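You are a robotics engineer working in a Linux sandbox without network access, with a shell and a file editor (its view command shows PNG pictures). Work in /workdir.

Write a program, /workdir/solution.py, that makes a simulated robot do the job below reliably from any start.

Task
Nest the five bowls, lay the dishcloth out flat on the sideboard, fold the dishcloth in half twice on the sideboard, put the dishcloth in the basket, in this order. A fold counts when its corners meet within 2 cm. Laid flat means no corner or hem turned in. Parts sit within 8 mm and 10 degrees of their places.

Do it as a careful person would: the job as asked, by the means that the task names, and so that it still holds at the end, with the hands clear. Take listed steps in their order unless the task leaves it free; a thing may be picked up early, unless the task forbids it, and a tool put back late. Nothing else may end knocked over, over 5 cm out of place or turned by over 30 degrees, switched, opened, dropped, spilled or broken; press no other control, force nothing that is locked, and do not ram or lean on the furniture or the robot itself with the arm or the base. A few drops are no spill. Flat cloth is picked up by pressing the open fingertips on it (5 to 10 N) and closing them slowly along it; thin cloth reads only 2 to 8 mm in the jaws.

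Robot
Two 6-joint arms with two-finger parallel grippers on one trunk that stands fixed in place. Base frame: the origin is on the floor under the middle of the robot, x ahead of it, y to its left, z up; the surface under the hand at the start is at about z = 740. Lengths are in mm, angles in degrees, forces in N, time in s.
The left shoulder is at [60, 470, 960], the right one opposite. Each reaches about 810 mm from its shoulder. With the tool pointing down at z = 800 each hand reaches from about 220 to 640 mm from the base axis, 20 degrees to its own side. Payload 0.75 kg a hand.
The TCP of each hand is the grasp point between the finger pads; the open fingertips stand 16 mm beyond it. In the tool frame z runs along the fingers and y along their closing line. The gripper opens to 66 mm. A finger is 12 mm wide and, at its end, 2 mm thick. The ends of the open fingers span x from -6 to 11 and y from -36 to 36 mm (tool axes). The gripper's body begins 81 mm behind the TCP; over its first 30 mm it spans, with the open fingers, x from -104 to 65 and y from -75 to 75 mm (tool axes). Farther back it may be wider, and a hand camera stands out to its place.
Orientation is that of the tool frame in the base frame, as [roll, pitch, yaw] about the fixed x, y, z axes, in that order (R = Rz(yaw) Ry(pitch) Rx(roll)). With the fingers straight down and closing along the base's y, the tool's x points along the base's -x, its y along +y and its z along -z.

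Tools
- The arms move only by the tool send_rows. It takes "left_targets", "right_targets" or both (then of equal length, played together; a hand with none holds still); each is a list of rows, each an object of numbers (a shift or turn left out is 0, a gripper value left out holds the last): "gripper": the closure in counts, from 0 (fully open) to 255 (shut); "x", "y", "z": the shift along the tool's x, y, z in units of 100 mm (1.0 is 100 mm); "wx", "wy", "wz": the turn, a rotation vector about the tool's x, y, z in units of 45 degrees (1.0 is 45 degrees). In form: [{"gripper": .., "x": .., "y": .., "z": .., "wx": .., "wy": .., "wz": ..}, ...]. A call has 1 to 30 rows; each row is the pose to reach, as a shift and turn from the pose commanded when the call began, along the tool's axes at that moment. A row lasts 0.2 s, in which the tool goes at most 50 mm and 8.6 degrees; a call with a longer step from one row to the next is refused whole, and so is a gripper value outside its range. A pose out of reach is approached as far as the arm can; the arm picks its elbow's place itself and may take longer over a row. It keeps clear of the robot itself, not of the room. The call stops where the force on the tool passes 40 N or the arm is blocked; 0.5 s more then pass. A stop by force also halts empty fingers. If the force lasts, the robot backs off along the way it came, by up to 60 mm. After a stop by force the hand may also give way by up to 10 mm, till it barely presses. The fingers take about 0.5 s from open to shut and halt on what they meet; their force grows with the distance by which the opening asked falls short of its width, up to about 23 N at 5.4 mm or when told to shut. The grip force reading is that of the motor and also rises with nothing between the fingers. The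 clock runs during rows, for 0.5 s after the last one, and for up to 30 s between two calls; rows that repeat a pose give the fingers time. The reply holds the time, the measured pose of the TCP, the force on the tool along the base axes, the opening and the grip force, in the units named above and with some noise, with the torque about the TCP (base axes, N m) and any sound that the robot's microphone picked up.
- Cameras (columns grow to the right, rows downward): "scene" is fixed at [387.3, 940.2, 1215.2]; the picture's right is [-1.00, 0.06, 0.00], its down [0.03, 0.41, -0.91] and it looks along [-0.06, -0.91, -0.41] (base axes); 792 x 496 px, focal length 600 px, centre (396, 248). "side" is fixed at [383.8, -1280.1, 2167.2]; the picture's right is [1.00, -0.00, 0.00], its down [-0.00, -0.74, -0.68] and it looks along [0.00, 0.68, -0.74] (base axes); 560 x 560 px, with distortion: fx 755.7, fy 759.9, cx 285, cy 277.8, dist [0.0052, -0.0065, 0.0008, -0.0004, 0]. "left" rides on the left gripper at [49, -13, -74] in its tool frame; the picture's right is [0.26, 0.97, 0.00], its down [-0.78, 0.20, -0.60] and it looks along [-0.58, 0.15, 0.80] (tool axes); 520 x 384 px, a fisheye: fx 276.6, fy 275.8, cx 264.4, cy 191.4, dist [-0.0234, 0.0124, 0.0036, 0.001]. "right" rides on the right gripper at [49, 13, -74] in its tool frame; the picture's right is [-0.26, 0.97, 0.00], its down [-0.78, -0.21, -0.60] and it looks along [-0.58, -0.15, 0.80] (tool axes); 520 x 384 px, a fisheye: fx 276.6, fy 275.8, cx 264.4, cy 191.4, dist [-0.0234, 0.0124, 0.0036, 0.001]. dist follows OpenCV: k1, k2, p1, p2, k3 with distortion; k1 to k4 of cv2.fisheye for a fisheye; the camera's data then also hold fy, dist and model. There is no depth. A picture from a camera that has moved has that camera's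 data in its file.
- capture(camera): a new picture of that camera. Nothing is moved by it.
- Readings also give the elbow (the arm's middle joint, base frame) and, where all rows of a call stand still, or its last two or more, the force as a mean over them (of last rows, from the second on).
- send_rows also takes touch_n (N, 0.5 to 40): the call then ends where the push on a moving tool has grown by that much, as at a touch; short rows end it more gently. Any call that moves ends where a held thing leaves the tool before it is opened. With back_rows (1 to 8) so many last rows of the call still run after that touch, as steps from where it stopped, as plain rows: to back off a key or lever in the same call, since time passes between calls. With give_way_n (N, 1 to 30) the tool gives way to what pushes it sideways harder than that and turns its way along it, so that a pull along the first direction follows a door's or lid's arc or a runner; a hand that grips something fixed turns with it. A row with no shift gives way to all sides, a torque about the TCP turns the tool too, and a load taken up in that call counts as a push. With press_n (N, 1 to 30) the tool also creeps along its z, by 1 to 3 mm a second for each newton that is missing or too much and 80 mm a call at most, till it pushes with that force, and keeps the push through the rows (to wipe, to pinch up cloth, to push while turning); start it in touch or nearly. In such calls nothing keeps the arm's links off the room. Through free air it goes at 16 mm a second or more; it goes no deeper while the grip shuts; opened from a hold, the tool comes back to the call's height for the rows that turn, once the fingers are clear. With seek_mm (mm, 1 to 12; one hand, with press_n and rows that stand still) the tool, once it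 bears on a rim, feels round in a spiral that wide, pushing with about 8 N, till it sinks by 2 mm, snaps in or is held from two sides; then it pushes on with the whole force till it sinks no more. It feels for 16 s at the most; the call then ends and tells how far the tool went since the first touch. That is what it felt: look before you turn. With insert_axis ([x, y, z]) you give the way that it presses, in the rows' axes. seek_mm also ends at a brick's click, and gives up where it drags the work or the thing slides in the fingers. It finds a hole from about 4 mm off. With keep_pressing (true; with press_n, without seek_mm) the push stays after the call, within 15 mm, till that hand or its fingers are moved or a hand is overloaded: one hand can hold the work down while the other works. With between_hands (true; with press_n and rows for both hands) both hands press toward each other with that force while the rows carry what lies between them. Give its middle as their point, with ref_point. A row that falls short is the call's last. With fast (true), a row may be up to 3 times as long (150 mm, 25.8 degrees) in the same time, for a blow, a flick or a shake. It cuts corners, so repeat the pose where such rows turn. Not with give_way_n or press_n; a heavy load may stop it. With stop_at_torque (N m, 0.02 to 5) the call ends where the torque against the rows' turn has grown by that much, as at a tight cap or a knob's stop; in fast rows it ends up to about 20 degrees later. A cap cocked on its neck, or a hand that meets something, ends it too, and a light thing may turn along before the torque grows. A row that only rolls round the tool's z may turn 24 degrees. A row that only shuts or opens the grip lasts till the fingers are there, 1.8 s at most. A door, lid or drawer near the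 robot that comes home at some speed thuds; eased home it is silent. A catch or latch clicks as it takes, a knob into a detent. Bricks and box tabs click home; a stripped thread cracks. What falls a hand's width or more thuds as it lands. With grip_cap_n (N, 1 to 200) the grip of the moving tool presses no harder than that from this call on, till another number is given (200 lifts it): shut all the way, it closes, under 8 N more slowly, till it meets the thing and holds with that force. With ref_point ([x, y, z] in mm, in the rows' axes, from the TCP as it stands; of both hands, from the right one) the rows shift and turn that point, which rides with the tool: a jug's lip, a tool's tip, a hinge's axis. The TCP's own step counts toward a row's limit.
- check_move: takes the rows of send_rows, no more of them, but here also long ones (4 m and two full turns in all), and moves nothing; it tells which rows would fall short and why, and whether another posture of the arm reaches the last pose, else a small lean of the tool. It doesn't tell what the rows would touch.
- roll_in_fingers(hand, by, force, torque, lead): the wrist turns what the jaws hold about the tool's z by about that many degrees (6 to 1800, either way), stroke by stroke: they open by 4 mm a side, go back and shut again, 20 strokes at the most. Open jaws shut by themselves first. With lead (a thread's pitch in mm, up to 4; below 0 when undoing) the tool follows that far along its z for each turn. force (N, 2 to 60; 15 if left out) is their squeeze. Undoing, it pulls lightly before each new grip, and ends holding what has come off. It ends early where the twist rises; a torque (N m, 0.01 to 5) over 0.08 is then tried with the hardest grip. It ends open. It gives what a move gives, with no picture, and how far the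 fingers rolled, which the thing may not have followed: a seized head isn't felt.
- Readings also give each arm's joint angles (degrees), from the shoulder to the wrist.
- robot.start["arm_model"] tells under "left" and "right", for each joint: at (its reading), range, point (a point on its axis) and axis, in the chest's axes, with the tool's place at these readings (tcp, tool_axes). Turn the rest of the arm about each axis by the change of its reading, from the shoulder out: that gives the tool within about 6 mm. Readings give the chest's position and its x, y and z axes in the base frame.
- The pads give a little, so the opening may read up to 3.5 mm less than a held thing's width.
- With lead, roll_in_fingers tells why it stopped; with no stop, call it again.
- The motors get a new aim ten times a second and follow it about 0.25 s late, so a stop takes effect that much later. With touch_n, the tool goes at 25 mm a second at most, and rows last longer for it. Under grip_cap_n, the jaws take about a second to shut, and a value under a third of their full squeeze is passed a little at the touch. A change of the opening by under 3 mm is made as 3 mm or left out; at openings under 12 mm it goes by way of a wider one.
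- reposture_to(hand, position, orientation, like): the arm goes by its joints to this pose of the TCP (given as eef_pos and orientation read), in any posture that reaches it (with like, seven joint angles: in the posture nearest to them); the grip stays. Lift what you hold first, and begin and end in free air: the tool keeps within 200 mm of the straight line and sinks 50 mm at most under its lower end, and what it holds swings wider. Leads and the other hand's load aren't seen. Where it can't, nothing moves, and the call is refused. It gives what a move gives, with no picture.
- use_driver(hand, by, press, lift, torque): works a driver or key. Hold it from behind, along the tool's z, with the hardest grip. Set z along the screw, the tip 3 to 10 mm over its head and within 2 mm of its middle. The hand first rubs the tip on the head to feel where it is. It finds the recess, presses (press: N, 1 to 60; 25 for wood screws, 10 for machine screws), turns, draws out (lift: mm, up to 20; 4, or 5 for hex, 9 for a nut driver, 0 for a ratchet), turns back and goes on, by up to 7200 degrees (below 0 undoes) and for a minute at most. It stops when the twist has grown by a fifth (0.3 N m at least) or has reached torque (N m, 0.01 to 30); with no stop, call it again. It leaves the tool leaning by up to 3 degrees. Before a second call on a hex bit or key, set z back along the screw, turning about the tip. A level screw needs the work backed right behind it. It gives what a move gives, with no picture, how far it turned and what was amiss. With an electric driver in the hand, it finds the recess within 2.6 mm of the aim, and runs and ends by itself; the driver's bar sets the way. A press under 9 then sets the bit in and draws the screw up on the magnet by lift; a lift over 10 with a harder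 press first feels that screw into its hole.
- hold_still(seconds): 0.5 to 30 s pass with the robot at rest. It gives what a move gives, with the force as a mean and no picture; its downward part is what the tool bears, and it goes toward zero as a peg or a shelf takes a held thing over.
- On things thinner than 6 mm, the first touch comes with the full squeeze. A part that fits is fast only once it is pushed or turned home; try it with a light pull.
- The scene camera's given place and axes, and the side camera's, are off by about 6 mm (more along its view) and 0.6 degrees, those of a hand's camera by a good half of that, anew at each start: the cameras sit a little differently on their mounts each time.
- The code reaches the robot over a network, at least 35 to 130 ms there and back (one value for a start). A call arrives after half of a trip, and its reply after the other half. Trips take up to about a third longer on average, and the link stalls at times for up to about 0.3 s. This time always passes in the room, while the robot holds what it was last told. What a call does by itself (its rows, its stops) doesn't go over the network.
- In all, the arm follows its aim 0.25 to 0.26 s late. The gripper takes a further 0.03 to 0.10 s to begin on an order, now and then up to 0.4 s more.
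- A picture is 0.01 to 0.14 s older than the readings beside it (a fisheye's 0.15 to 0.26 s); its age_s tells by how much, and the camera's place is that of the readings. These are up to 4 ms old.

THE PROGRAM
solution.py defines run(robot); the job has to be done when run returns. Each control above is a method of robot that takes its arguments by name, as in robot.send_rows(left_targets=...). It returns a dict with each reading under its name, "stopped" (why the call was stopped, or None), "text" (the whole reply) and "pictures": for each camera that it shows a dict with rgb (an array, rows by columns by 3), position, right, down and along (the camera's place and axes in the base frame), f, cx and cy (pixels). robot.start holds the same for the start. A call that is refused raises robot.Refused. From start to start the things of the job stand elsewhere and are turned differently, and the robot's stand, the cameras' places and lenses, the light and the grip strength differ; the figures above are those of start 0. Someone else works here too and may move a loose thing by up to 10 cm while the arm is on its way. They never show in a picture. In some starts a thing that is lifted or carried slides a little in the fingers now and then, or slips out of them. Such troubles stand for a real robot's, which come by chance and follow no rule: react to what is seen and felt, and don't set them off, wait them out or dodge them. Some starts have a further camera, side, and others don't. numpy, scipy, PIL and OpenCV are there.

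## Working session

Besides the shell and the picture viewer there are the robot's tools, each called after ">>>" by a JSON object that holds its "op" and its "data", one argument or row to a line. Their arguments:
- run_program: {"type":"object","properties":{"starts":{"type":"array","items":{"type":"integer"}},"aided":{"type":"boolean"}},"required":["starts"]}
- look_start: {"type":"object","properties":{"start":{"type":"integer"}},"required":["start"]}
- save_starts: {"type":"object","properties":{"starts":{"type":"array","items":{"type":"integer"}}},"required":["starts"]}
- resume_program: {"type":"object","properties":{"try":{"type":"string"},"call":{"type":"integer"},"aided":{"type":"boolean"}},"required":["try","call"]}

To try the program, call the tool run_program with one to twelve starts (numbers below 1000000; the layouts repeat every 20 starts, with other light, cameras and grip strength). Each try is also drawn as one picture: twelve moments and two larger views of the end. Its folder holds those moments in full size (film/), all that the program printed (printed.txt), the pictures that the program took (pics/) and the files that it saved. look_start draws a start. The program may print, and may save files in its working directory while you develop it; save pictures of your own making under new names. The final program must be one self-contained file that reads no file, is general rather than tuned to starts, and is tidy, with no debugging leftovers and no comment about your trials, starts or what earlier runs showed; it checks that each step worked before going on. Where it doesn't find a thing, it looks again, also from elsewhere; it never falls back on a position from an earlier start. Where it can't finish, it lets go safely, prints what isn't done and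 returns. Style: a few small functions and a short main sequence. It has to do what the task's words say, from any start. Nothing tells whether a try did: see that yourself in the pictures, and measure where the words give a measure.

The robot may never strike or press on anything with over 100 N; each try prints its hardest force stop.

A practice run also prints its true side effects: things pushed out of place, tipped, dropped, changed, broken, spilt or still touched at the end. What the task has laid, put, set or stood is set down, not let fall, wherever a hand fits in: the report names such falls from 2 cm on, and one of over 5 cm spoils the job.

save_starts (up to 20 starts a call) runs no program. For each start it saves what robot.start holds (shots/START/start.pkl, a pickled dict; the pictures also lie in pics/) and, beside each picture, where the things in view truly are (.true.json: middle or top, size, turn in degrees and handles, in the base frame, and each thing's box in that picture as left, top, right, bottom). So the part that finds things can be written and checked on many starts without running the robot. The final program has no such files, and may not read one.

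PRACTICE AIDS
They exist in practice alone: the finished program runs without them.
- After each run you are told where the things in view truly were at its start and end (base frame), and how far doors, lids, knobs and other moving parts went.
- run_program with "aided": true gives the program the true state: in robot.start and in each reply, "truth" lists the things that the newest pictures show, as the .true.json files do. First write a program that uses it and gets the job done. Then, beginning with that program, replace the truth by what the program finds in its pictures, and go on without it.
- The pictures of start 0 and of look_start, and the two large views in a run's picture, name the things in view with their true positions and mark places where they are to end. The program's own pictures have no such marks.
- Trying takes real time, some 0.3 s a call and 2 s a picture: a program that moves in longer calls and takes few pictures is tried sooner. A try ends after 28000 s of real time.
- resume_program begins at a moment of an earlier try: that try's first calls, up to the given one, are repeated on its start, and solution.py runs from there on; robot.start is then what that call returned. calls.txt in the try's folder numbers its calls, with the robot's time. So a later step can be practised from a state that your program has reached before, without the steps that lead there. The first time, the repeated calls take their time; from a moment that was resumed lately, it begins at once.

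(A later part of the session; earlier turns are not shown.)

```bash
cd /workdir; python3 -c "
import pickle,json,glob,numpy as np
for i in range(20):
    s=pickle.load(open(f'shots/{i}/start.pkl','rb'))
    print('---',i,list(s['pictures']),s['left_eef_pos'],s['right_eef_pos'],s['chest position'],s['pictures']['scene']['position'],s['pictures']['scene']['f'], s['arm_model']['left']['point'][1])
    T={}
    for f in glob.glob(f'shots/{i}/pics/*.true.json'):
        for t in json.load(open(f))['things']: T[t['name']]=t
    for n,t in T.items():
        print('   ',n,{k:v for k,v in t.items() if k not in('name','box','own_corners','tilt')})
"

```

```text
--- 0 ['scene', 'right', 'left', 'side'] [366.3, 313.2, 1093.8] [349.6, -52.1, 961.5] [0.0, -0.0, 960.0] [ 387.3  940.2 1215.2] 600.5 [60.0, 470.0, 0.0]
    blue prep bowl {'centre': [337.0, 271.0, 765.0], 'size': [112.0, 110.0, 50.0], 'yaw': -92.0, 'foot_top_z': [740.0, 790.0]}
    green prep bowl {'centre': [542.0, 370.0, 763.0], 'size': [96.0, 95.0, 47.0], 'yaw': -90.0, 'foot_top_z': [740.0, 787.0]}
    yellow prep bowl {'centre': [436.0, 351.0, 761.0], 'size': [81.0, 80.0, 43.0], 'yaw': -90.0, 'foot_top_z': [740.0, 783.0]}
    orange prep bowl {'centre': [562.0, 136.0, 759.0], 'size': [65.0, 64.0, 39.0], 'yaw': -85.0, 'foot_top_z': [740.0, 779.0]}
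    red prep bowl {'centre': [501.0, 243.0, 757.0], 'size': [50.0, 49.0, 35.0], 'yaw': -108.0, 'foot_top_z': [740.0, 775.0]}
    dishcloth {'centre': [417.0, -28.0, 753.0], 'corners': [[337.0, 77.0, 741.0], [332.0, -116.0, 741.0], [520.0, -131.0, 751.0], [513.0, 60.0, 741.0]], 'top_z': 788.0, 'lies_open': 0.4}
    sideboard {'top': [448.0, -30.0, 740.0], 'size': [928.0, 384.0], 'yaw': 90.0}
    cloth basket {'top': [440.0, -355.0, 744.0], 'size': [204.0, 254.0], 'yaw': -90.0}
    basket {'centre': [440.0, -355.0, 762.0], 'size': [220.0, 270.0, 45.0], 'yaw': -90.0, 'foot_top_z': [740.0, 785.0]}
--- 1 ['scene', 'right', 'left', 'side'] [350.9, 228.4, 1039.2] [287.6, -37.6, 1044.8] [0.0, 0.0, 960.0] [ 297.5 -968.1 1299.8] 609.6 [60.0, 470.0, 0.0]
    blue prep bowl {'centre': [338.0, 221.0, 765.0], 'size': [112.0, 110.0, 50.0], 'yaw': -95.0, 'foot_top_z': [740.0, 790.0]}
    green prep bowl {'centre': [567.0, 344.0, 763.0], 'size': [96.0, 95.0, 47.0], 'yaw': -90.0, 'foot_top_z': [740.0, 787.0]}
    yellow prep bowl {'centre': [382.0, 354.0, 761.0], 'size': [81.0, 80.0, 43.0], 'yaw': -108.0, 'foot_top_z': [740.0, 783.0]}
    orange prep bowl {'centre': [533.0, 142.0, 759.0], 'size': [65.0, 64.0, 39.0], 'yaw': -122.0, 'foot_top_z': [740.0, 779.0]}
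    red prep bowl {'centre': [515.0, 241.0, 757.0], 'size': [50.0, 49.0, 35.0], 'yaw': -86.0, 'foot_top_z': [740.0, 775.0]}
    dishcloth {'centre': [417.0, -27.0, 753.0], 'corners': [[337.0, 77.0, 741.0], [332.0, -116.0, 741.0], [520.0, -131.0, 751.0], [513.0, 61.0, 741.0]], 'top_z': 788.0, 'lies_open': 0.4}
    sideboard {'top': [448.0, -30.0, 740.0], 'size': [928.0, 384.0], 'yaw': 90.0}
    cloth basket {'top': [440.0, -355.0, 744.0], 'size': [204.0, 254.0], 'yaw': -90.0}
--- 2 ['scene', 'right', 'left', 'side'] [407.1, 353.9, 1011.8] [349.8, -47.4, 961.6] [0.0, 0.1, 960.0] [  353.3 -1018.1  1144.8] 658.3 [60.0, 470.0, 0.0]
    blue prep bowl {'centre': [339.0, 320.0, 765.0], 'size': [112.0, 110.0, 50.0], 'yaw': -74.0, 'foot_top_z': [740.0, 790.0]}
    green prep bowl {'centre': [574.0, 368.0, 763.0], 'size': [96.0, 95.0, 47.0], 'yaw': -90.0, 'foot_top_z': [740.0, 787.0]}
    yellow prep bowl {'centre': [465.0, 355.0, 761.0], 'size': [81.0, 80.0, 43.0], 'yaw': -100.0, 'foot_top_z': [740.0, 783.0]}
    orange prep bowl {'centre': [436.0, 149.0, 759.0], 'size': [65.0, 64.0, 39.0], 'yaw': -88.0, 'foot_top_z': [740.0, 779.0]}
    red prep bowl {'centre': [561.0, 210.0, 757.0], 'size': [50.0, 49.0, 35.0], 'yaw': -98.0, 'foot_top_z': [740.0, 775.0]}
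    dishcloth {'centre': [417.0, -28.0, 753.0], 'corners': [[337.0, 77.0, 741.0], [332.0, -116.0, 741.0], [520.0, -131.0, 751.0], [513.0, 60.0, 741.0]], 'top_z': 788.0, 'lies_open': 0.4}
    sideboard {'top': [448.0, -30.0, 740.0], 'size': [928.0, 384.0], 'yaw': 90.0}
    cloth basket {'top': [440.0, -355.0, 744.0], 'size': [204.0, 254.0], 'yaw': -90.0}
    basket {'centre': [440.0, -355.0, 762.0], 'size': [220.0, 270.0, 45.0], 'yaw': -90.0, 'foot_top_z': [740.0, 785.0]}
--- 3 ['scene', 'right', 'left', 'side'] [438.2, 268.9, 984.8] [344.6, -79.9, 1017.0] [0.0, 0.1, 960.0] [   8.6 1167.6 1471.9] 681.4 [60.0, 470.0, 0.0]
    blue prep bowl {'centre': [333.0, 288.0, 765.0], 'size': [112.0, 110.0, 50.0], 'yaw': -99.0, 'foot_top_z': [740.0, 790.0]}
    green prep bowl {'centre': [557.0, 373.0, 763.0], 'size': [96.0, 95.0, 47.0], 'yaw': -90.0, 'foot_top_z': [740.0, 787.0]}
    yellow prep bowl {'centre': [449.0, 369.0, 761.0], 'size': [81.0, 80.0, 43.0], 'yaw': -96.0, 'foot_top_z': [740.0, 783.0]}
    orange prep bowl {'centre': [462.0, 164.0, 759.0], 'size': [65.0, 64.0, 39.0], 'yaw': -93.0, 'foot_top_z': [740.0, 779.0]}
    red prep bowl {'centre': [545.0, 149.0, 757.0], 'size': [50.0, 49.0, 35.0], 'yaw': -103.0, 'foot_top_z': [740.0, 775.0]}
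    dishcloth {'centre': [417.0, -28.0, 753.0], 'corners': [[337.0, 77.0, 741.0], [332.0, -116.0, 741.0], [520.0, -131.0, 751.0], [513.0, 60.0, 741.0]], 'top_z': 788.0, 'lies_open': 0.4}
    sideboard {'top': [448.0, -30.0, 740.0], 'size': [928.0, 384.0], 'yaw': 90.0}
    cloth basket {'top': [440.0, -355.0, 744.0], 'size': [204.0, 254.0], 'yaw': -90.0}
    basket {'centre': [440.0, -355.0, 762.0], 'size': [220.0, 270.0, 45.0], 'yaw': -90.0, 'foot_top_z': [740.0, 785.0]}
--- 4 ['scene', 'right', 'left', 'side'] [348.1, 232.1, 1045.3] [351.0, -44.7, 961.5] [0.0, -0.0, 959.9] [ 419.7  902.4 1306.6] 558.4 [60.0, 470.0, 0.0]
    blue prep bowl {'centre': [356.0, 196.0, 765.0], 'size': [112.0, 110.0, 50.0], 'yaw': -73.0, 'foot_top_z': [740.0, 790.0]}
    green prep bowl {'centre': [559.0, 363.0, 763.0], 'size': [96.0, 95.0, 47.0], 'yaw': -86.0, 'foot_top_z': [740.0, 787.0]}
    yellow prep bowl {'centre': [376.0, 356.0, 761.0], 'size': [81.0, 80.0, 43.0], 'yaw': -78.0, 'foot_top_z': [740.0, 783.0]}
    orange prep bowl {'centre': [485.0, 147.0, 759.0], 'size': [65.0, 64.0, 39.0], 'yaw': -86.0, 'foot_top_z': [740.0, 779.0]}
    red prep bowl {'centre': [547.0, 260.0, 757.0], 'size': [50.0, 49.0, 35.0], 'yaw': -86.0, 'foot_top_z': [740.0, 775.0]}
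    dishcloth {'centre': [417.0, -28.0, 753.0], 'corners': [[337.0, 77.0, 741.0], [332.0, -116.0, 741.0], [520.0, -131.0, 751.0], [513.0, 60.0, 741.0]], 'top_z': 788.0, 'lies_open': 0.4}
    sideboard {'top': [448.0, -30.0, 740.0], 'size': [928.0, 384.0], 'yaw': 90.0}
    cloth basket {'top': [440.0, -355.0, 744.0], 'size': [204.0, 254.0], 'yaw': -90.0}
    basket {'centre': [440.0, -355.0, 762.0], 'size': [220.0, 270.0, 45.0], 'yaw': -90.0, 'foot_top_z': [740.0, 785.0]}
--- 5 ['scene', 'right', 'left', 'side'] [362.9, 265.1, 1031.6] [287.2, -41.6, 1040.8] [-0.2, 0.0, 959.9] [ 280.3 -981.4 1243.1] 611.8 [60.0, 470.0, 0.0]
    blue prep bowl {'centre': [349.0, 220.0, 765.0], 'size': [112.0, 110.0, 50.0], 'yaw': -79.0, 'foot_top_z': [740.0, 790.0]}
    green prep bowl {'centre': [564.0, 354.0, 763.0], 'size': [96.0, 95.0, 47.0], 'yaw': -88.0, 'foot_top_z': [740.0, 787.0]}
    yellow prep bowl {'centre': [439.0, 371.0, 761.0], 'size': [81.0, 80.0, 43.0], 'yaw': -97.0, 'foot_top_z': [740.0, 783.0]}
    orange prep bowl {'centre': [465.0, 185.0, 759.0], 'size': [65.0, 64.0, 39.0], 'yaw': -82.0, 'foot_top_z': [740.0, 779.0]}
    red prep bowl {'centre': [554.0, 176.0, 757.0], 'size': [50.0, 49.0, 35.0], 'yaw': -100.0, 'foot_top_z': [740.0, 775.0]}
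    dishcloth {'centre': [417.0, -27.0, 753.0], 'corners': [[337.0, 77.0, 741.0], [332.0, -116.0, 741.0], [520.0, -131.0, 751.0], [513.0, 61.0, 741.0]], 'top_z': 788.0, 'lies_open': 0.4}
    sideboard {'top': [448.0, -30.0, 740.0], 'size': [928.0, 384.0], 'yaw': 90.0}
    cloth basket {'top': [440.0, -355.0, 744.0], 'size': [204.0, 254.0], 'yaw': -90.0}
--- 6 ['scene', 'right', 'left', 'side'] [370.8, 328.4, 1055.0] [340.8, -92.8, 1005.7] [0.1, 0.1, 960.0] [  205.6 -1370.   1123. ] 681.4 [60.0, 470.0, 0.0]
    blue prep bowl {'centre': [333.0, 319.0, 765.0], 'size': [112.0, 110.0, 50.0], 'yaw': -86.0, 'foot_top_z': [740.0, 790.0]}
    green prep bowl {'centre': [570.0, 343.0, 763.0], 'size': [96.0, 95.0, 47.0], 'yaw': -83.0, 'foot_top_z': [740.0, 787.0]}
    yellow prep bowl {'centre': [452.0, 373.0, 761.0], 'size': [81.0, 80.0, 43.0], 'yaw': -89.0, 'foot_top_z': [740.0, 783.0]}
    orange prep bowl {'centre': [452.0, 210.0, 759.0], 'size': [65.0, 64.0, 39.0], 'yaw': -85.0, 'foot_top_z': [740.0, 779.0]}
    red prep bowl {'centre': [587.0, 139.0, 757.0], 'size': [50.0, 49.0, 35.0], 'yaw': -119.0, 'foot_top_z': [740.0, 775.0]}
    dishcloth {'centre': [417.0, -28.0, 753.0], 'corners': [[337.0, 77.0, 741.0], [332.0, -116.0, 741.0], [520.0, -131.0, 751.0], [513.0, 60.0, 741.0]], 'top_z': 788.0, 'lies_open': 0.4}
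    sideboard {'top': [448.0, -30.0, 740.0], 'size': [928.0, 384.0], 'yaw': 90.0}
    cloth basket {'top': [440.0, -355.0, 744.0], 'size': [204.0, 254.0], 'yaw': -90.0}
    basket {'centre': [440.0, -355.0, 762.0], 'size': [220.0, 270.0, 45.0], 'yaw': -90.0, 'foot_top_z': [740.0, 785.0]}
--- 7 ['scene', 'right', 'left', 'side'] [260.8, 772.7, 1014.7] [348.5, -62.5, 985.3] [-0.0, 0.0, 959.9] [ 505.6 1213.1 1339.2] 681.4 [60.0, 470.0, 0.0]
    blue prep bowl {'centre': [338.0, 272.0, 765.0], 'size': [112.0, 110.0, 50.0], 'yaw': -76.0, 'foot_top_z': [740.0, 790.0]}
    green prep bowl {'centre': [545.0, 360.0, 763.0], 'size': [96.0, 95.0, 47.0], 'yaw': -85.0, 'foot_top_z': [740.0, 787.0]}
    yellow prep bowl {'centre': [373.0, 383.0, 761.0], 'size': [81.0, 80.0, 43.0], 'yaw': -89.0, 'foot_top_z': [740.0, 783.0]}
    orange prep bowl {'centre': [482.0, 211.0, 759.0], 'size': [65.0, 64.0, 39.0], 'yaw': -81.0, 'foot_top_z': [740.0, 779.0]}
    red prep bowl {'centre': [570.0, 263.0, 757.0], 'size': [50.0, 49.0, 35.0], 'yaw': -101.0, 'foot_top_z': [740.0, 775.0]}
    dishcloth {'centre': [417.0, -28.0, 753.0], 'corners': [[337.0, 77.0, 741.0], [332.0, -116.0, 741.0], [520.0, -131.0, 751.0], [513.0, 60.0, 741.0]], 'top_z': 788.0, 'lies_open': 0.4}
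    sideboard {'top': [448.0, -30.0, 740.0], 'size': [928.0, 384.0], 'yaw': 90.0}
    cloth basket {'top': [440.0, -355.0, 744.0], 'size': [204.0, 254.0], 'yaw': -90.0}
    basket {'centre': [440.0, -355.0, 762.0], 'size': [220.0, 270.0, 45.0], 'yaw': -90.0, 'foot_top_z': [740.0, 785.0]}
--- 8 ['scene', 'right', 'left', 'side'] [367.1, 201.4, 1009.7] [349.0, -62.6, 1022.6] [0.0, -0.0, 960.1] [ 476.6  889.7 1329.2] 585.3 [60.0, 470.0, 0.0]
    blue prep bowl {'centre': [350.0, 206.0, 765.0], 'size': [112.0, 110.0, 50.0], 'yaw': -69.0, 'foot_top_z': [740.0, 790.0]}
    green prep bowl {'centre': [558.0, 355.0, 763.0], 'size': [96.0, 95.0, 47.0], 'yaw': -92.0, 'foot_top_z': [740.0, 787.0]}
    yellow prep bowl {'centre': [393.0, 367.0, 761.0], 'size': [81.0, 80.0, 43.0], 'yaw': -106.0, 'foot_top_z': [740.0, 783.0]}
    orange prep bowl {'centre': [503.0, 129.0, 759.0], 'size': [65.0, 64.0, 39.0], 'yaw': -60.0, 'foot_top_z': [740.0, 779.0]}
    red prep bowl {'centre': [480.0, 223.0, 757.0], 'size': [50.0, 49.0, 35.0], 'yaw': -98.0, 'foot_top_z': [740.0, 775.0]}
    dishcloth {'centre': [417.0, -27.0, 753.0], 'corners': [[337.0, 77.0, 741.0], [332.0, -116.0, 741.0], [520.0, -131.0, 751.0], [513.0, 61.0, 741.0]], 'top_z': 788.0, 'lies_open': 0.4}
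    sideboard {'top': [448.0, -30.0, 740.0], 'size': [928.0, 384.0], 'yaw': 90.0}
    cloth basket {'top': [440.0, -355.0, 744.0], 'size': [204.0, 254.0], 'yaw': -90.0}
    basket {'centre': [440.0, -355.0, 762.0], 'size': [220.0, 270.0, 45.0], 'yaw': -90.0, 'foot_top_z': [740.0, 785.0]}
--- 9 ['scene', 'right', 'left', 'side'] [376.7, 310.6, 1033.5] [280.4, -73.5, 1056.6] [0.0, -0.0, 960.1] [ 456.9 -966.5 1297.2] 546.1 [60.0, 470.0, 0.0]
    blue prep bowl {'centre': [341.0, 278.0, 765.0], 'size': [112.0, 110.0, 50.0], 'yaw': -96.0, 'foot_top_z': [740.0, 790.0]}
    green prep bowl {'centre': [551.0, 367.0, 763.0], 'size': [96.0, 95.0, 47.0], 'yaw': -95.0, 'foot_top_z': [740.0, 787.0]}
    yellow prep bowl {'centre': [439.0, 359.0, 761.0], 'size': [81.0, 80.0, 43.0], 'yaw': -89.0, 'foot_top_z': [740.0, 783.0]}
    orange prep bowl {'centre': [472.0, 264.0, 759.0], 'size': [65.0, 64.0, 39.0], 'yaw': -90.0, 'foot_top_z': [740.0, 779.0]}
    red prep bowl {'centre': [559.0, 148.0, 757.0], 'size': [50.0, 49.0, 35.0], 'yaw': -79.0, 'foot_top_z': [740.0, 775.0]}
    dishcloth {'centre': [417.0, -28.0, 753.0], 'corners': [[337.0, 77.0, 741.0], [332.0, -116.0, 741.0], [520.0, -131.0, 751.0], [513.0, 60.0, 741.0]], 'top_z': 788.0, 'lies_open': 0.4}
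    sideboard {'top': [448.0, -30.0, 740.0], 'size': [928.0, 384.0], 'yaw': 90.0}
    cloth basket {'top': [440.0, -355.0, 744.0], 'size': [204.0, 254.0], 'yaw': -90.0}
    basket {'centre': [440.0, -355.0, 762.0], 'size': [220.0, 270.0, 45.0], 'yaw': -90.0, 'foot_top_z': [740.0, 785.0]}
--- 10 ['scene', 'right', 'left', 'side'] [354.0, 222.3, 1062.6] [348.9, -56.8, 960.9] [-0.0, 0.1, 960.1] [  398.1 -1020.2  1149.5] 639.2 [60.0, 470.0, 0.0]
    blue prep bowl {'centre': [324.0, 262.0, 765.0], 'size': [112.0, 110.0, 50.0], 'yaw': -92.0, 'foot_top_z': [740.0, 790.0]}
    green prep bowl {'centre': [546.0, 371.0, 763.0], 'size': [96.0, 95.0, 47.0], 'yaw': -88.0, 'foot_top_z': [740.0, 787.0]}
    yellow prep bowl {'centre': [426.0, 379.0, 761.0], 'size': [81.0, 80.0, 43.0], 'yaw': -89.0, 'foot_top_z': [740.0, 783.0]}
    orange prep bowl {'centre': [589.0, 123.0, 759.0], 'size': [65.0, 64.0, 39.0], 'yaw': -88.0, 'foot_top_z': [740.0, 779.0]}
    red prep bowl {'centre': [532.0, 273.0, 757.0], 'size': [50.0, 49.0, 35.0], 'yaw': -73.0, 'foot_top_z': [740.0, 775.0]}
    dishcloth {'centre': [417.0, -28.0, 753.0], 'corners': [[337.0, 77.0, 741.0], [332.0, -116.0, 741.0], [520.0, -131.0, 751.0], [513.0, 60.0, 741.0]], 'top_z': 788.0, 'lies_open': 0.4}
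    sideboard {'top': [448.0, -30.0, 740.0], 'size': [928.0, 384.0], 'yaw': 90.0}
    cloth basket {'top': [440.0, -355.0, 744.0], 'size': [204.0, 254.0], 'yaw': -90.0}
    basket {'centre': [440.0, -355.0, 762.0], 'size': [220.0, 270.0, 45.0], 'yaw': -90.0, 'foot_top_z': [740.0, 785.0]}
--- 11 ['scene', 'right', 'left', 'side'] [350.4, 229.0, 1045.6] [345.6, -71.8, 961.7] [0.1, -0.1, 959.9] [  491.9 -1347.2  1259.8] 681.4 [60.0, 470.0, 0.0]
    blue prep bowl {'centre': [356.0, 245.0, 765.0], 'size': [112.0, 110.0, 50.0], 'yaw': -89.0, 'foot_top_z': [740.0, 790.0]}
    green prep bowl {'centre': [555.0, 349.0, 763.0], 'size': [96.0, 95.0, 47.0], 'yaw': -82.0, 'foot_top_z': [740.0, 787.0]}
    yellow prep bowl {'centre': [326.0, 363.0, 761.0], 'size': [81.0, 80.0, 43.0], 'yaw': -91.0, 'foot_top_z': [740.0, 783.0]}
    orange prep bowl {'centre': [484.0, 244.0, 759.0], 'size': [65.0, 64.0, 39.0], 'yaw': -91.0, 'foot_top_z': [740.0, 779.0]}
    red prep bowl {'centre': [562.0, 165.0, 757.0], 'size': [50.0, 49.0, 35.0], 'yaw': -91.0, 'foot_top_z': [740.0, 775.0]}
    dishcloth {'centre': [417.0, -28.0, 753.0], 'corners': [[337.0, 77.0, 741.0], [332.0, -116.0, 741.0], [520.0, -131.0, 751.0], [513.0, 60.0, 741.0]], 'top_z': 788.0, 'lies_open': 0.4}
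    sideboard {'top': [448.0, -30.0, 740.0], 'size': [928.0, 384.0], 'yaw': 90.0}
    cloth basket {'top': [440.0, -355.0, 744.0], 'size': [204.0, 254.0], 'yaw': -90.0}
    basket {'centre': [440.0, -355.0, 762.0], 'size': [220.0, 270.0, 45.0], 'yaw': -90.0, 'foot_top_z': [740.0, 785.0]}
--- 12 ['scene', 'right', 'left', 'side'] [402.7, 310.9, 1024.5] [341.4, -95.0, 1013.0] [-0.0, -0.2, 960.1] [ 188.   949.4 1102.6] 626.5 [60.0, 470.0, 0.0]
    blue prep bowl {'centre': [343.0, 242.0, 765.0], 'size': [112.0, 110.0, 50.0], 'yaw': -107.0, 'foot_top_z': [740.0, 790.0]}
    green prep bowl {'centre': [566.0, 363.0, 763.0], 'size': [96.0, 95.0, 47.0], 'yaw': -101.0, 'foot_top_z': [740.0, 787.0]}
    yellow prep bowl {'centre': [401.0, 369.0, 761.0], 'size': [81.0, 80.0, 43.0], 'yaw': -70.0, 'foot_top_z': [740.0, 783.0]}
    orange prep bowl {'centre': [475.0, 144.0, 759.0], 'size': [65.0, 64.0, 39.0], 'yaw': -56.0, 'foot_top_z': [740.0, 779.0]}
    red prep bowl {'centre': [582.0, 176.0, 757.0], 'size': [50.0, 49.0, 35.0], 'yaw': -100.0, 'foot_top_z': [740.0, 775.0]}
    dishcloth {'centre': [417.0, -28.0, 753.0], 'corners': [[337.0, 77.0, 741.0], [332.0, -116.0, 741.0], [520.0, -131.0, 751.0], [513.0, 60.0, 741.0]], 'top_z': 788.0, 'lies_open': 0.4}
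    sideboard {'top': [448.0, -30.0, 740.0], 'size': [928.0, 384.0], 'yaw': 90.0}
    cloth basket {'top': [440.0, -355.0, 744.0], 'size': [204.0, 254.0], 'yaw': -90.0}
    basket {'centre': [440.0, -355.0, 762.0], 'size': [220.0, 270.0, 45.0], 'yaw': -90.0, 'foot_top_z': [740.0, 785.0]}
--- 13 ['scene', 'right', 'left', 'side'] [397.2, 291.6, 1078.1] [283.7, -60.2, 1049.5] [-0.0, -0.2, 960.2] [ 184.7  906.  1253.8] 555.9 [60.0, 470.0, 0.0]
    blue prep bowl {'centre': [351.0, 196.0, 765.0], 'size': [112.0, 110.0, 50.0], 'yaw': -73.0, 'foot_top_z': [740.0, 790.0]}
    green prep bowl {'centre': [561.0, 363.0, 763.0], 'size': [96.0, 95.0, 47.0], 'yaw': -86.0, 'foot_top_z': [740.0, 787.0]}
    yellow prep bowl {'centre': [393.0, 359.0, 761.0], 'size': [81.0, 80.0, 43.0], 'yaw': -106.0, 'foot_top_z': [740.0, 783.0]}
    orange prep bowl {'centre': [473.0, 212.0, 759.0], 'size': [65.0, 64.0, 39.0], 'yaw': -88.0, 'foot_top_z': [740.0, 779.0]}
    red prep bowl {'centre': [583.0, 139.0, 757.0], 'size': [50.0, 49.0, 35.0], 'yaw': -56.0, 'foot_top_z': [740.0, 775.0]}
    dishcloth {'centre': [417.0, -28.0, 753.0], 'corners': [[337.0, 77.0, 741.0], [332.0, -116.0, 741.0], [520.0, -131.0, 751.0], [513.0, 60.0, 741.0]], 'top_z': 788.0, 'lies_open': 0.4}
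    sideboard {'top': [448.0, -30.0, 740.0], 'size': [928.0, 384.0], 'yaw': 90.0}
    cloth basket {'top': [440.0, -355.0, 744.0], 'size': [204.0, 254.0], 'yaw': -90.0}
    basket {'centre': [440.0, -355.0, 762.0], 'size': [220.0, 270.0, 45.0], 'yaw': -90.0, 'foot_top_z': [740.0, 785.0]}
--- 14 ['scene', 'right', 'left', 'side'] [355.0, 222.1, 1069.3] [350.9, -45.7, 961.3] [-0.0, -0.0, 959.9] [ 398.6 -989.8 1249.9] 566.2 [60.0, 470.0, 0.0]
    blue prep bowl {'centre': [333.0, 201.0, 765.0], 'size': [112.0, 110.0, 50.0], 'yaw': -99.0, 'foot_top_z': [740.0, 790.0]}
    green prep bowl {'centre': [572.0, 353.0, 763.0], 'size': [96.0, 95.0, 47.0], 'yaw': -90.0, 'foot_top_z': [740.0, 787.0]}
    yellow prep bowl {'centre': [464.0, 382.0, 761.0], 'size': [81.0, 80.0, 43.0], 'yaw': -90.0, 'foot_top_z': [740.0, 783.0]}
    orange prep bowl {'centre': [504.0, 166.0, 759.0], 'size': [65.0, 64.0, 39.0], 'yaw': -80.0, 'foot_top_z': [740.0, 779.0]}
    red prep bowl {'centre': [545.0, 249.0, 757.0], 'size': [50.0, 49.0, 35.0], 'yaw': -77.0, 'foot_top_z': [740.0, 775.0]}
    dishcloth {'centre': [417.0, -28.0, 753.0], 'corners': [[337.0, 77.0, 741.0], [332.0, -116.0, 741.0], [520.0, -131.0, 751.0], [513.0, 60.0, 741.0]], 'top_z': 788.0, 'lies_open': 0.4}
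    sideboard {'top': [448.0, -30.0, 740.0], 'size': [928.0, 384.0], 'yaw': 90.0}
    cloth basket {'top': [440.0, -355.0, 744.0], 'size': [204.0, 254.0], 'yaw': -90.0}
    basket {'centre': [440.0, -355.0, 762.0], 'size': [220.0, 270.0, 45.0], 'yaw': -90.0, 'foot_top_z': [740.0, 785.0]}
--- 15 ['scene', 'right', 'left', 'side'] [397.9, 258.8, 1016.8] [287.4, -40.6, 1059.4] [-0.0, 0.1, 960.0] [ 367.6  968.4 1064.8] 642.2 [60.0, 470.0, 0.0]
    blue prep bowl {'centre': [358.0, 226.0, 765.0], 'size': [112.0, 110.0, 50.0], 'yaw': -93.0, 'foot_top_z': [740.0, 790.0]}
    green prep bowl {'centre': [552.0, 358.0, 763.0], 'size': [96.0, 95.0, 47.0], 'yaw': -93.0, 'foot_top_z': [740.0, 787.0]}
    yellow prep bowl {'centre': [417.0, 358.0, 761.0], 'size': [81.0, 80.0, 43.0], 'yaw': -78.0, 'foot_top_z': [740.0, 783.0]}
    orange prep bowl {'centre': [481.0, 238.0, 759.0], 'size': [65.0, 64.0, 39.0], 'yaw': -82.0, 'foot_top_z': [740.0, 779.0]}
    red prep bowl {'centre': [537.0, 131.0, 757.0], 'size': [50.0, 49.0, 35.0], 'yaw': -105.0, 'foot_top_z': [740.0, 775.0]}
    dishcloth {'centre': [417.0, -28.0, 753.0], 'corners': [[337.0, 77.0, 741.0], [332.0, -116.0, 741.0], [520.0, -131.0, 751.0], [513.0, 60.0, 741.0]], 'top_z': 788.0, 'lies_open': 0.4}
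    sideboard {'top': [448.0, -30.0, 740.0], 'size': [928.0, 384.0], 'yaw': 90.0}
    cloth basket {'top': [440.0, -355.0, 744.0], 'size': [204.0, 254.0], 'yaw': -90.0}
--- 16 ['scene', 'right', 'left', 'side'] [348.4, 306.3, 1041.9] [280.9, -71.7, 1086.9] [-0.1, 0.0, 960.0] [ 104.   869.4 1320.6] 536.5 [60.0, 470.0, 0.0]
    blue prep bowl {'centre': [324.0, 319.0, 765.0], 'size': [112.0, 110.0, 50.0], 'yaw': -90.0, 'foot_top_z': [740.0, 790.0]}
    green prep bowl {'centre': [577.0, 352.0, 763.0], 'size': [96.0, 95.0, 47.0], 'yaw': -91.0, 'foot_top_z': [740.0, 787.0]}
    yellow prep bowl {'centre': [469.0, 342.0, 761.0], 'size': [81.0, 80.0, 43.0], 'yaw': -87.0, 'foot_top_z': [740.0, 783.0]}
    orange prep bowl {'centre': [527.0, 145.0, 759.0], 'size': [65.0, 64.0, 39.0], 'yaw': -78.0, 'foot_top_z': [740.0, 779.0]}
    red prep bowl {'centre': [475.0, 245.0, 757.0], 'size': [50.0, 49.0, 35.0], 'yaw': -107.0, 'foot_top_z': [740.0, 775.0]}
    dishcloth {'centre': [417.0, -28.0, 753.0], 'corners': [[337.0, 77.0, 741.0], [332.0, -116.0, 741.0], [520.0, -131.0, 751.0], [513.0, 60.0, 741.0]], 'top_z': 788.0, 'lies_open': 0.4}
    sideboard {'top': [448.0, -30.0, 740.0], 'size': [928.0, 384.0], 'yaw': 90.0}
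    cloth basket {'top': [440.0, -355.0, 744.0], 'size': [204.0, 254.0], 'yaw': -90.0}
--- 17 ['scene', 'right', 'left', 'side'] [417.2, 334.5, 1055.1] [351.8, -37.9, 985.4] [-0.1, -0.1, 959.9] [ 401.9  942.1 1206.3] 637.6 [60.0, 470.0, 0.0]
    blue prep bowl {'centre': [339.0, 253.0, 765.0], 'size': [112.0, 110.0, 50.0], 'yaw': -93.0, 'foot_top_z': [740.0, 790.0]}
    green prep bowl {'centre': [581.0, 360.0, 763.0], 'size': [96.0, 95.0, 47.0], 'yaw': -88.0, 'foot_top_z': [740.0, 787.0]}
    yellow prep bowl {'centre': [468.0, 363.0, 761.0], 'size': [81.0, 80.0, 43.0], 'yaw': -84.0, 'foot_top_z': [740.0, 783.0]}
    orange prep bowl {'centre': [554.0, 143.0, 759.0], 'size': [65.0, 64.0, 39.0], 'yaw': -82.0, 'foot_top_z': [740.0, 779.0]}
    red prep bowl {'centre': [483.0, 228.0, 757.0], 'size': [50.0, 49.0, 35.0], 'yaw': -91.0, 'foot_top_z': [740.0, 775.0]}
    dishcloth {'centre': [417.0, -28.0, 753.0], 'corners': [[337.0, 77.0, 741.0], [332.0, -116.0, 741.0], [520.0, -131.0, 751.0], [513.0, 60.0, 741.0]], 'top_z': 788.0, 'lies_open': 0.4}
    sideboard {'top': [448.0, -30.0, 740.0], 'size': [928.0, 384.0], 'yaw': 90.0}
    cloth basket {'top': [440.0, -355.0, 744.0], 'size': [204.0, 254.0], 'yaw': -90.0}
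    basket {'centre': [440.0, -355.0, 762.0], 'size': [220.0, 270.0, 45.0], 'yaw': -90.0, 'foot_top_z': [740.0, 785.0]}
--- 18 ['scene', 'right', 'left', 'side'] [366.3, 269.8, 1060.6] [339.7, -99.3, 1028.9] [-0.0, -0.1, 960.0] [ 466.7  907.  1284.9] 604.3 [60.0, 470.0, 0.0]
    blue prep bowl {'centre': [361.0, 168.0, 765.0], 'size': [112.0, 110.0, 50.0], 'yaw': -100.0, 'foot_top_z': [740.0, 790.0]}
    green prep bowl {'centre': [542.0, 362.0, 763.0], 'size': [96.0, 95.0, 47.0], 'yaw': -95.0, 'foot_top_z': [740.0, 787.0]}
    yellow prep bowl {'centre': [396.0, 384.0, 761.0], 'size': [81.0, 80.0, 43.0], 'yaw': -90.0, 'foot_top_z': [740.0, 783.0]}
    orange prep bowl {'centre': [585.0, 124.0, 759.0], 'size': [65.0, 64.0, 39.0], 'yaw': -90.0, 'foot_top_z': [740.0, 779.0]}
    red prep bowl {'centre': [557.0, 233.0, 757.0], 'size': [50.0, 49.0, 35.0], 'yaw': -62.0, 'foot_top_z': [740.0, 775.0]}
    dishcloth {'centre': [417.0, -27.0, 753.0], 'corners': [[337.0, 77.0, 741.0], [332.0, -116.0, 741.0], [520.0, -131.0, 751.0], [513.0, 61.0, 741.0]], 'top_z': 788.0, 'lies_open': 0.4}
    sideboard {'top': [448.0, -30.0, 740.0], 'size': [928.0, 384.0], 'yaw': 90.0}
    cloth basket {'top': [440.0, -355.0, 744.0], 'size': [204.0, 254.0], 'yaw': -90.0}
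    basket {'centre': [440.0, -355.0, 762.0], 'size': [220.0, 270.0, 45.0], 'yaw': -90.0, 'foot_top_z': [740.0, 785.0]}
--- 19 ['scene', 'right', 'left', 'side'] [370.4, 263.4, 1090.4] [351.0, -48.1, 1005.9] [0.1, 0.1, 959.9] [ 280.9  902.4 1311.2] 569.4 [60.0, 470.0, 0.0]
    blue prep bowl {'centre': [338.0, 182.0, 765.0], 'size': [112.0, 110.0, 50.0], 'yaw': -87.0, 'foot_top_z': [740.0, 790.0]}
    green prep bowl {'centre': [546.0, 364.0, 763.0], 'size': [96.0, 95.0, 47.0], 'yaw': -88.0, 'foot_top_z': [740.0, 787.0]}
    yellow prep bowl {'centre': [428.0, 354.0, 761.0], 'size': [81.0, 80.0, 43.0], 'yaw': -83.0, 'foot_top_z': [740.0, 783.0]}
    orange prep bowl {'centre': [547.0, 136.0, 759.0], 'size': [65.0, 64.0, 39.0], 'yaw': -61.0, 'foot_top_z': [740.0, 779.0]}
    red prep bowl {'centre': [499.0, 254.0, 757.0], 'size': [50.0, 49.0, 35.0], 'yaw': -76.0, 'foot_top_z': [740.0, 775.0]}
    dishcloth {'centre': [417.0, -27.0, 753.0], 'corners': [[337.0, 77.0, 741.0], [332.0, -116.0, 741.0], [520.0, -131.0, 751.0], [513.0, 61.0, 741.0]], 'top_z': 788.0, 'lies_open': 0.4}
    sideboard {'top': [448.0, -30.0, 740.0], 'size': [928.0, 384.0], 'yaw': 90.0}
    cloth basket {'top': [440.0, -355.0, 744.0], 'size': [204.0, 254.0], 'yaw': -90.0}
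    basket {'centre': [440.0, -355.0, 762.0], 'size': [220.0, 270.0, 45.0], 'yaw': -90.0, 'foot_top_z': [740.0, 785.0]}
```

```bash
cd /workdir; mkdir -p v; python3 -c "
import pickle,cv2,numpy as np
for cam in ['scene','right','left']:
  for part in range(2):
    ims=[]
    for i in range(part*10,part*10+10):
        s=pickle.load(open(f'shots/{i}/start.pkl','rb'))
        im=s['pictures'][cam]['rgb'][:,:,::-1].copy()
        cv2.putText(im,str(i),(10,30),0,1,(0,255,255),2)
        ims.append(im)
    ims+= [ims[0]*0]*2
    M=np.vstack([np.hstack(ims[r*3:r*3+3]) for r in range(4)])
    M=cv2.resize(M,None,fx=1800/M.shape[1],fy=1800/M.shape[1],interpolation=cv2.INTER_AREA)
    cv2.imwrite(f'v/{cam}{part}.jpg',M)
"

```

```text
(no output)
```

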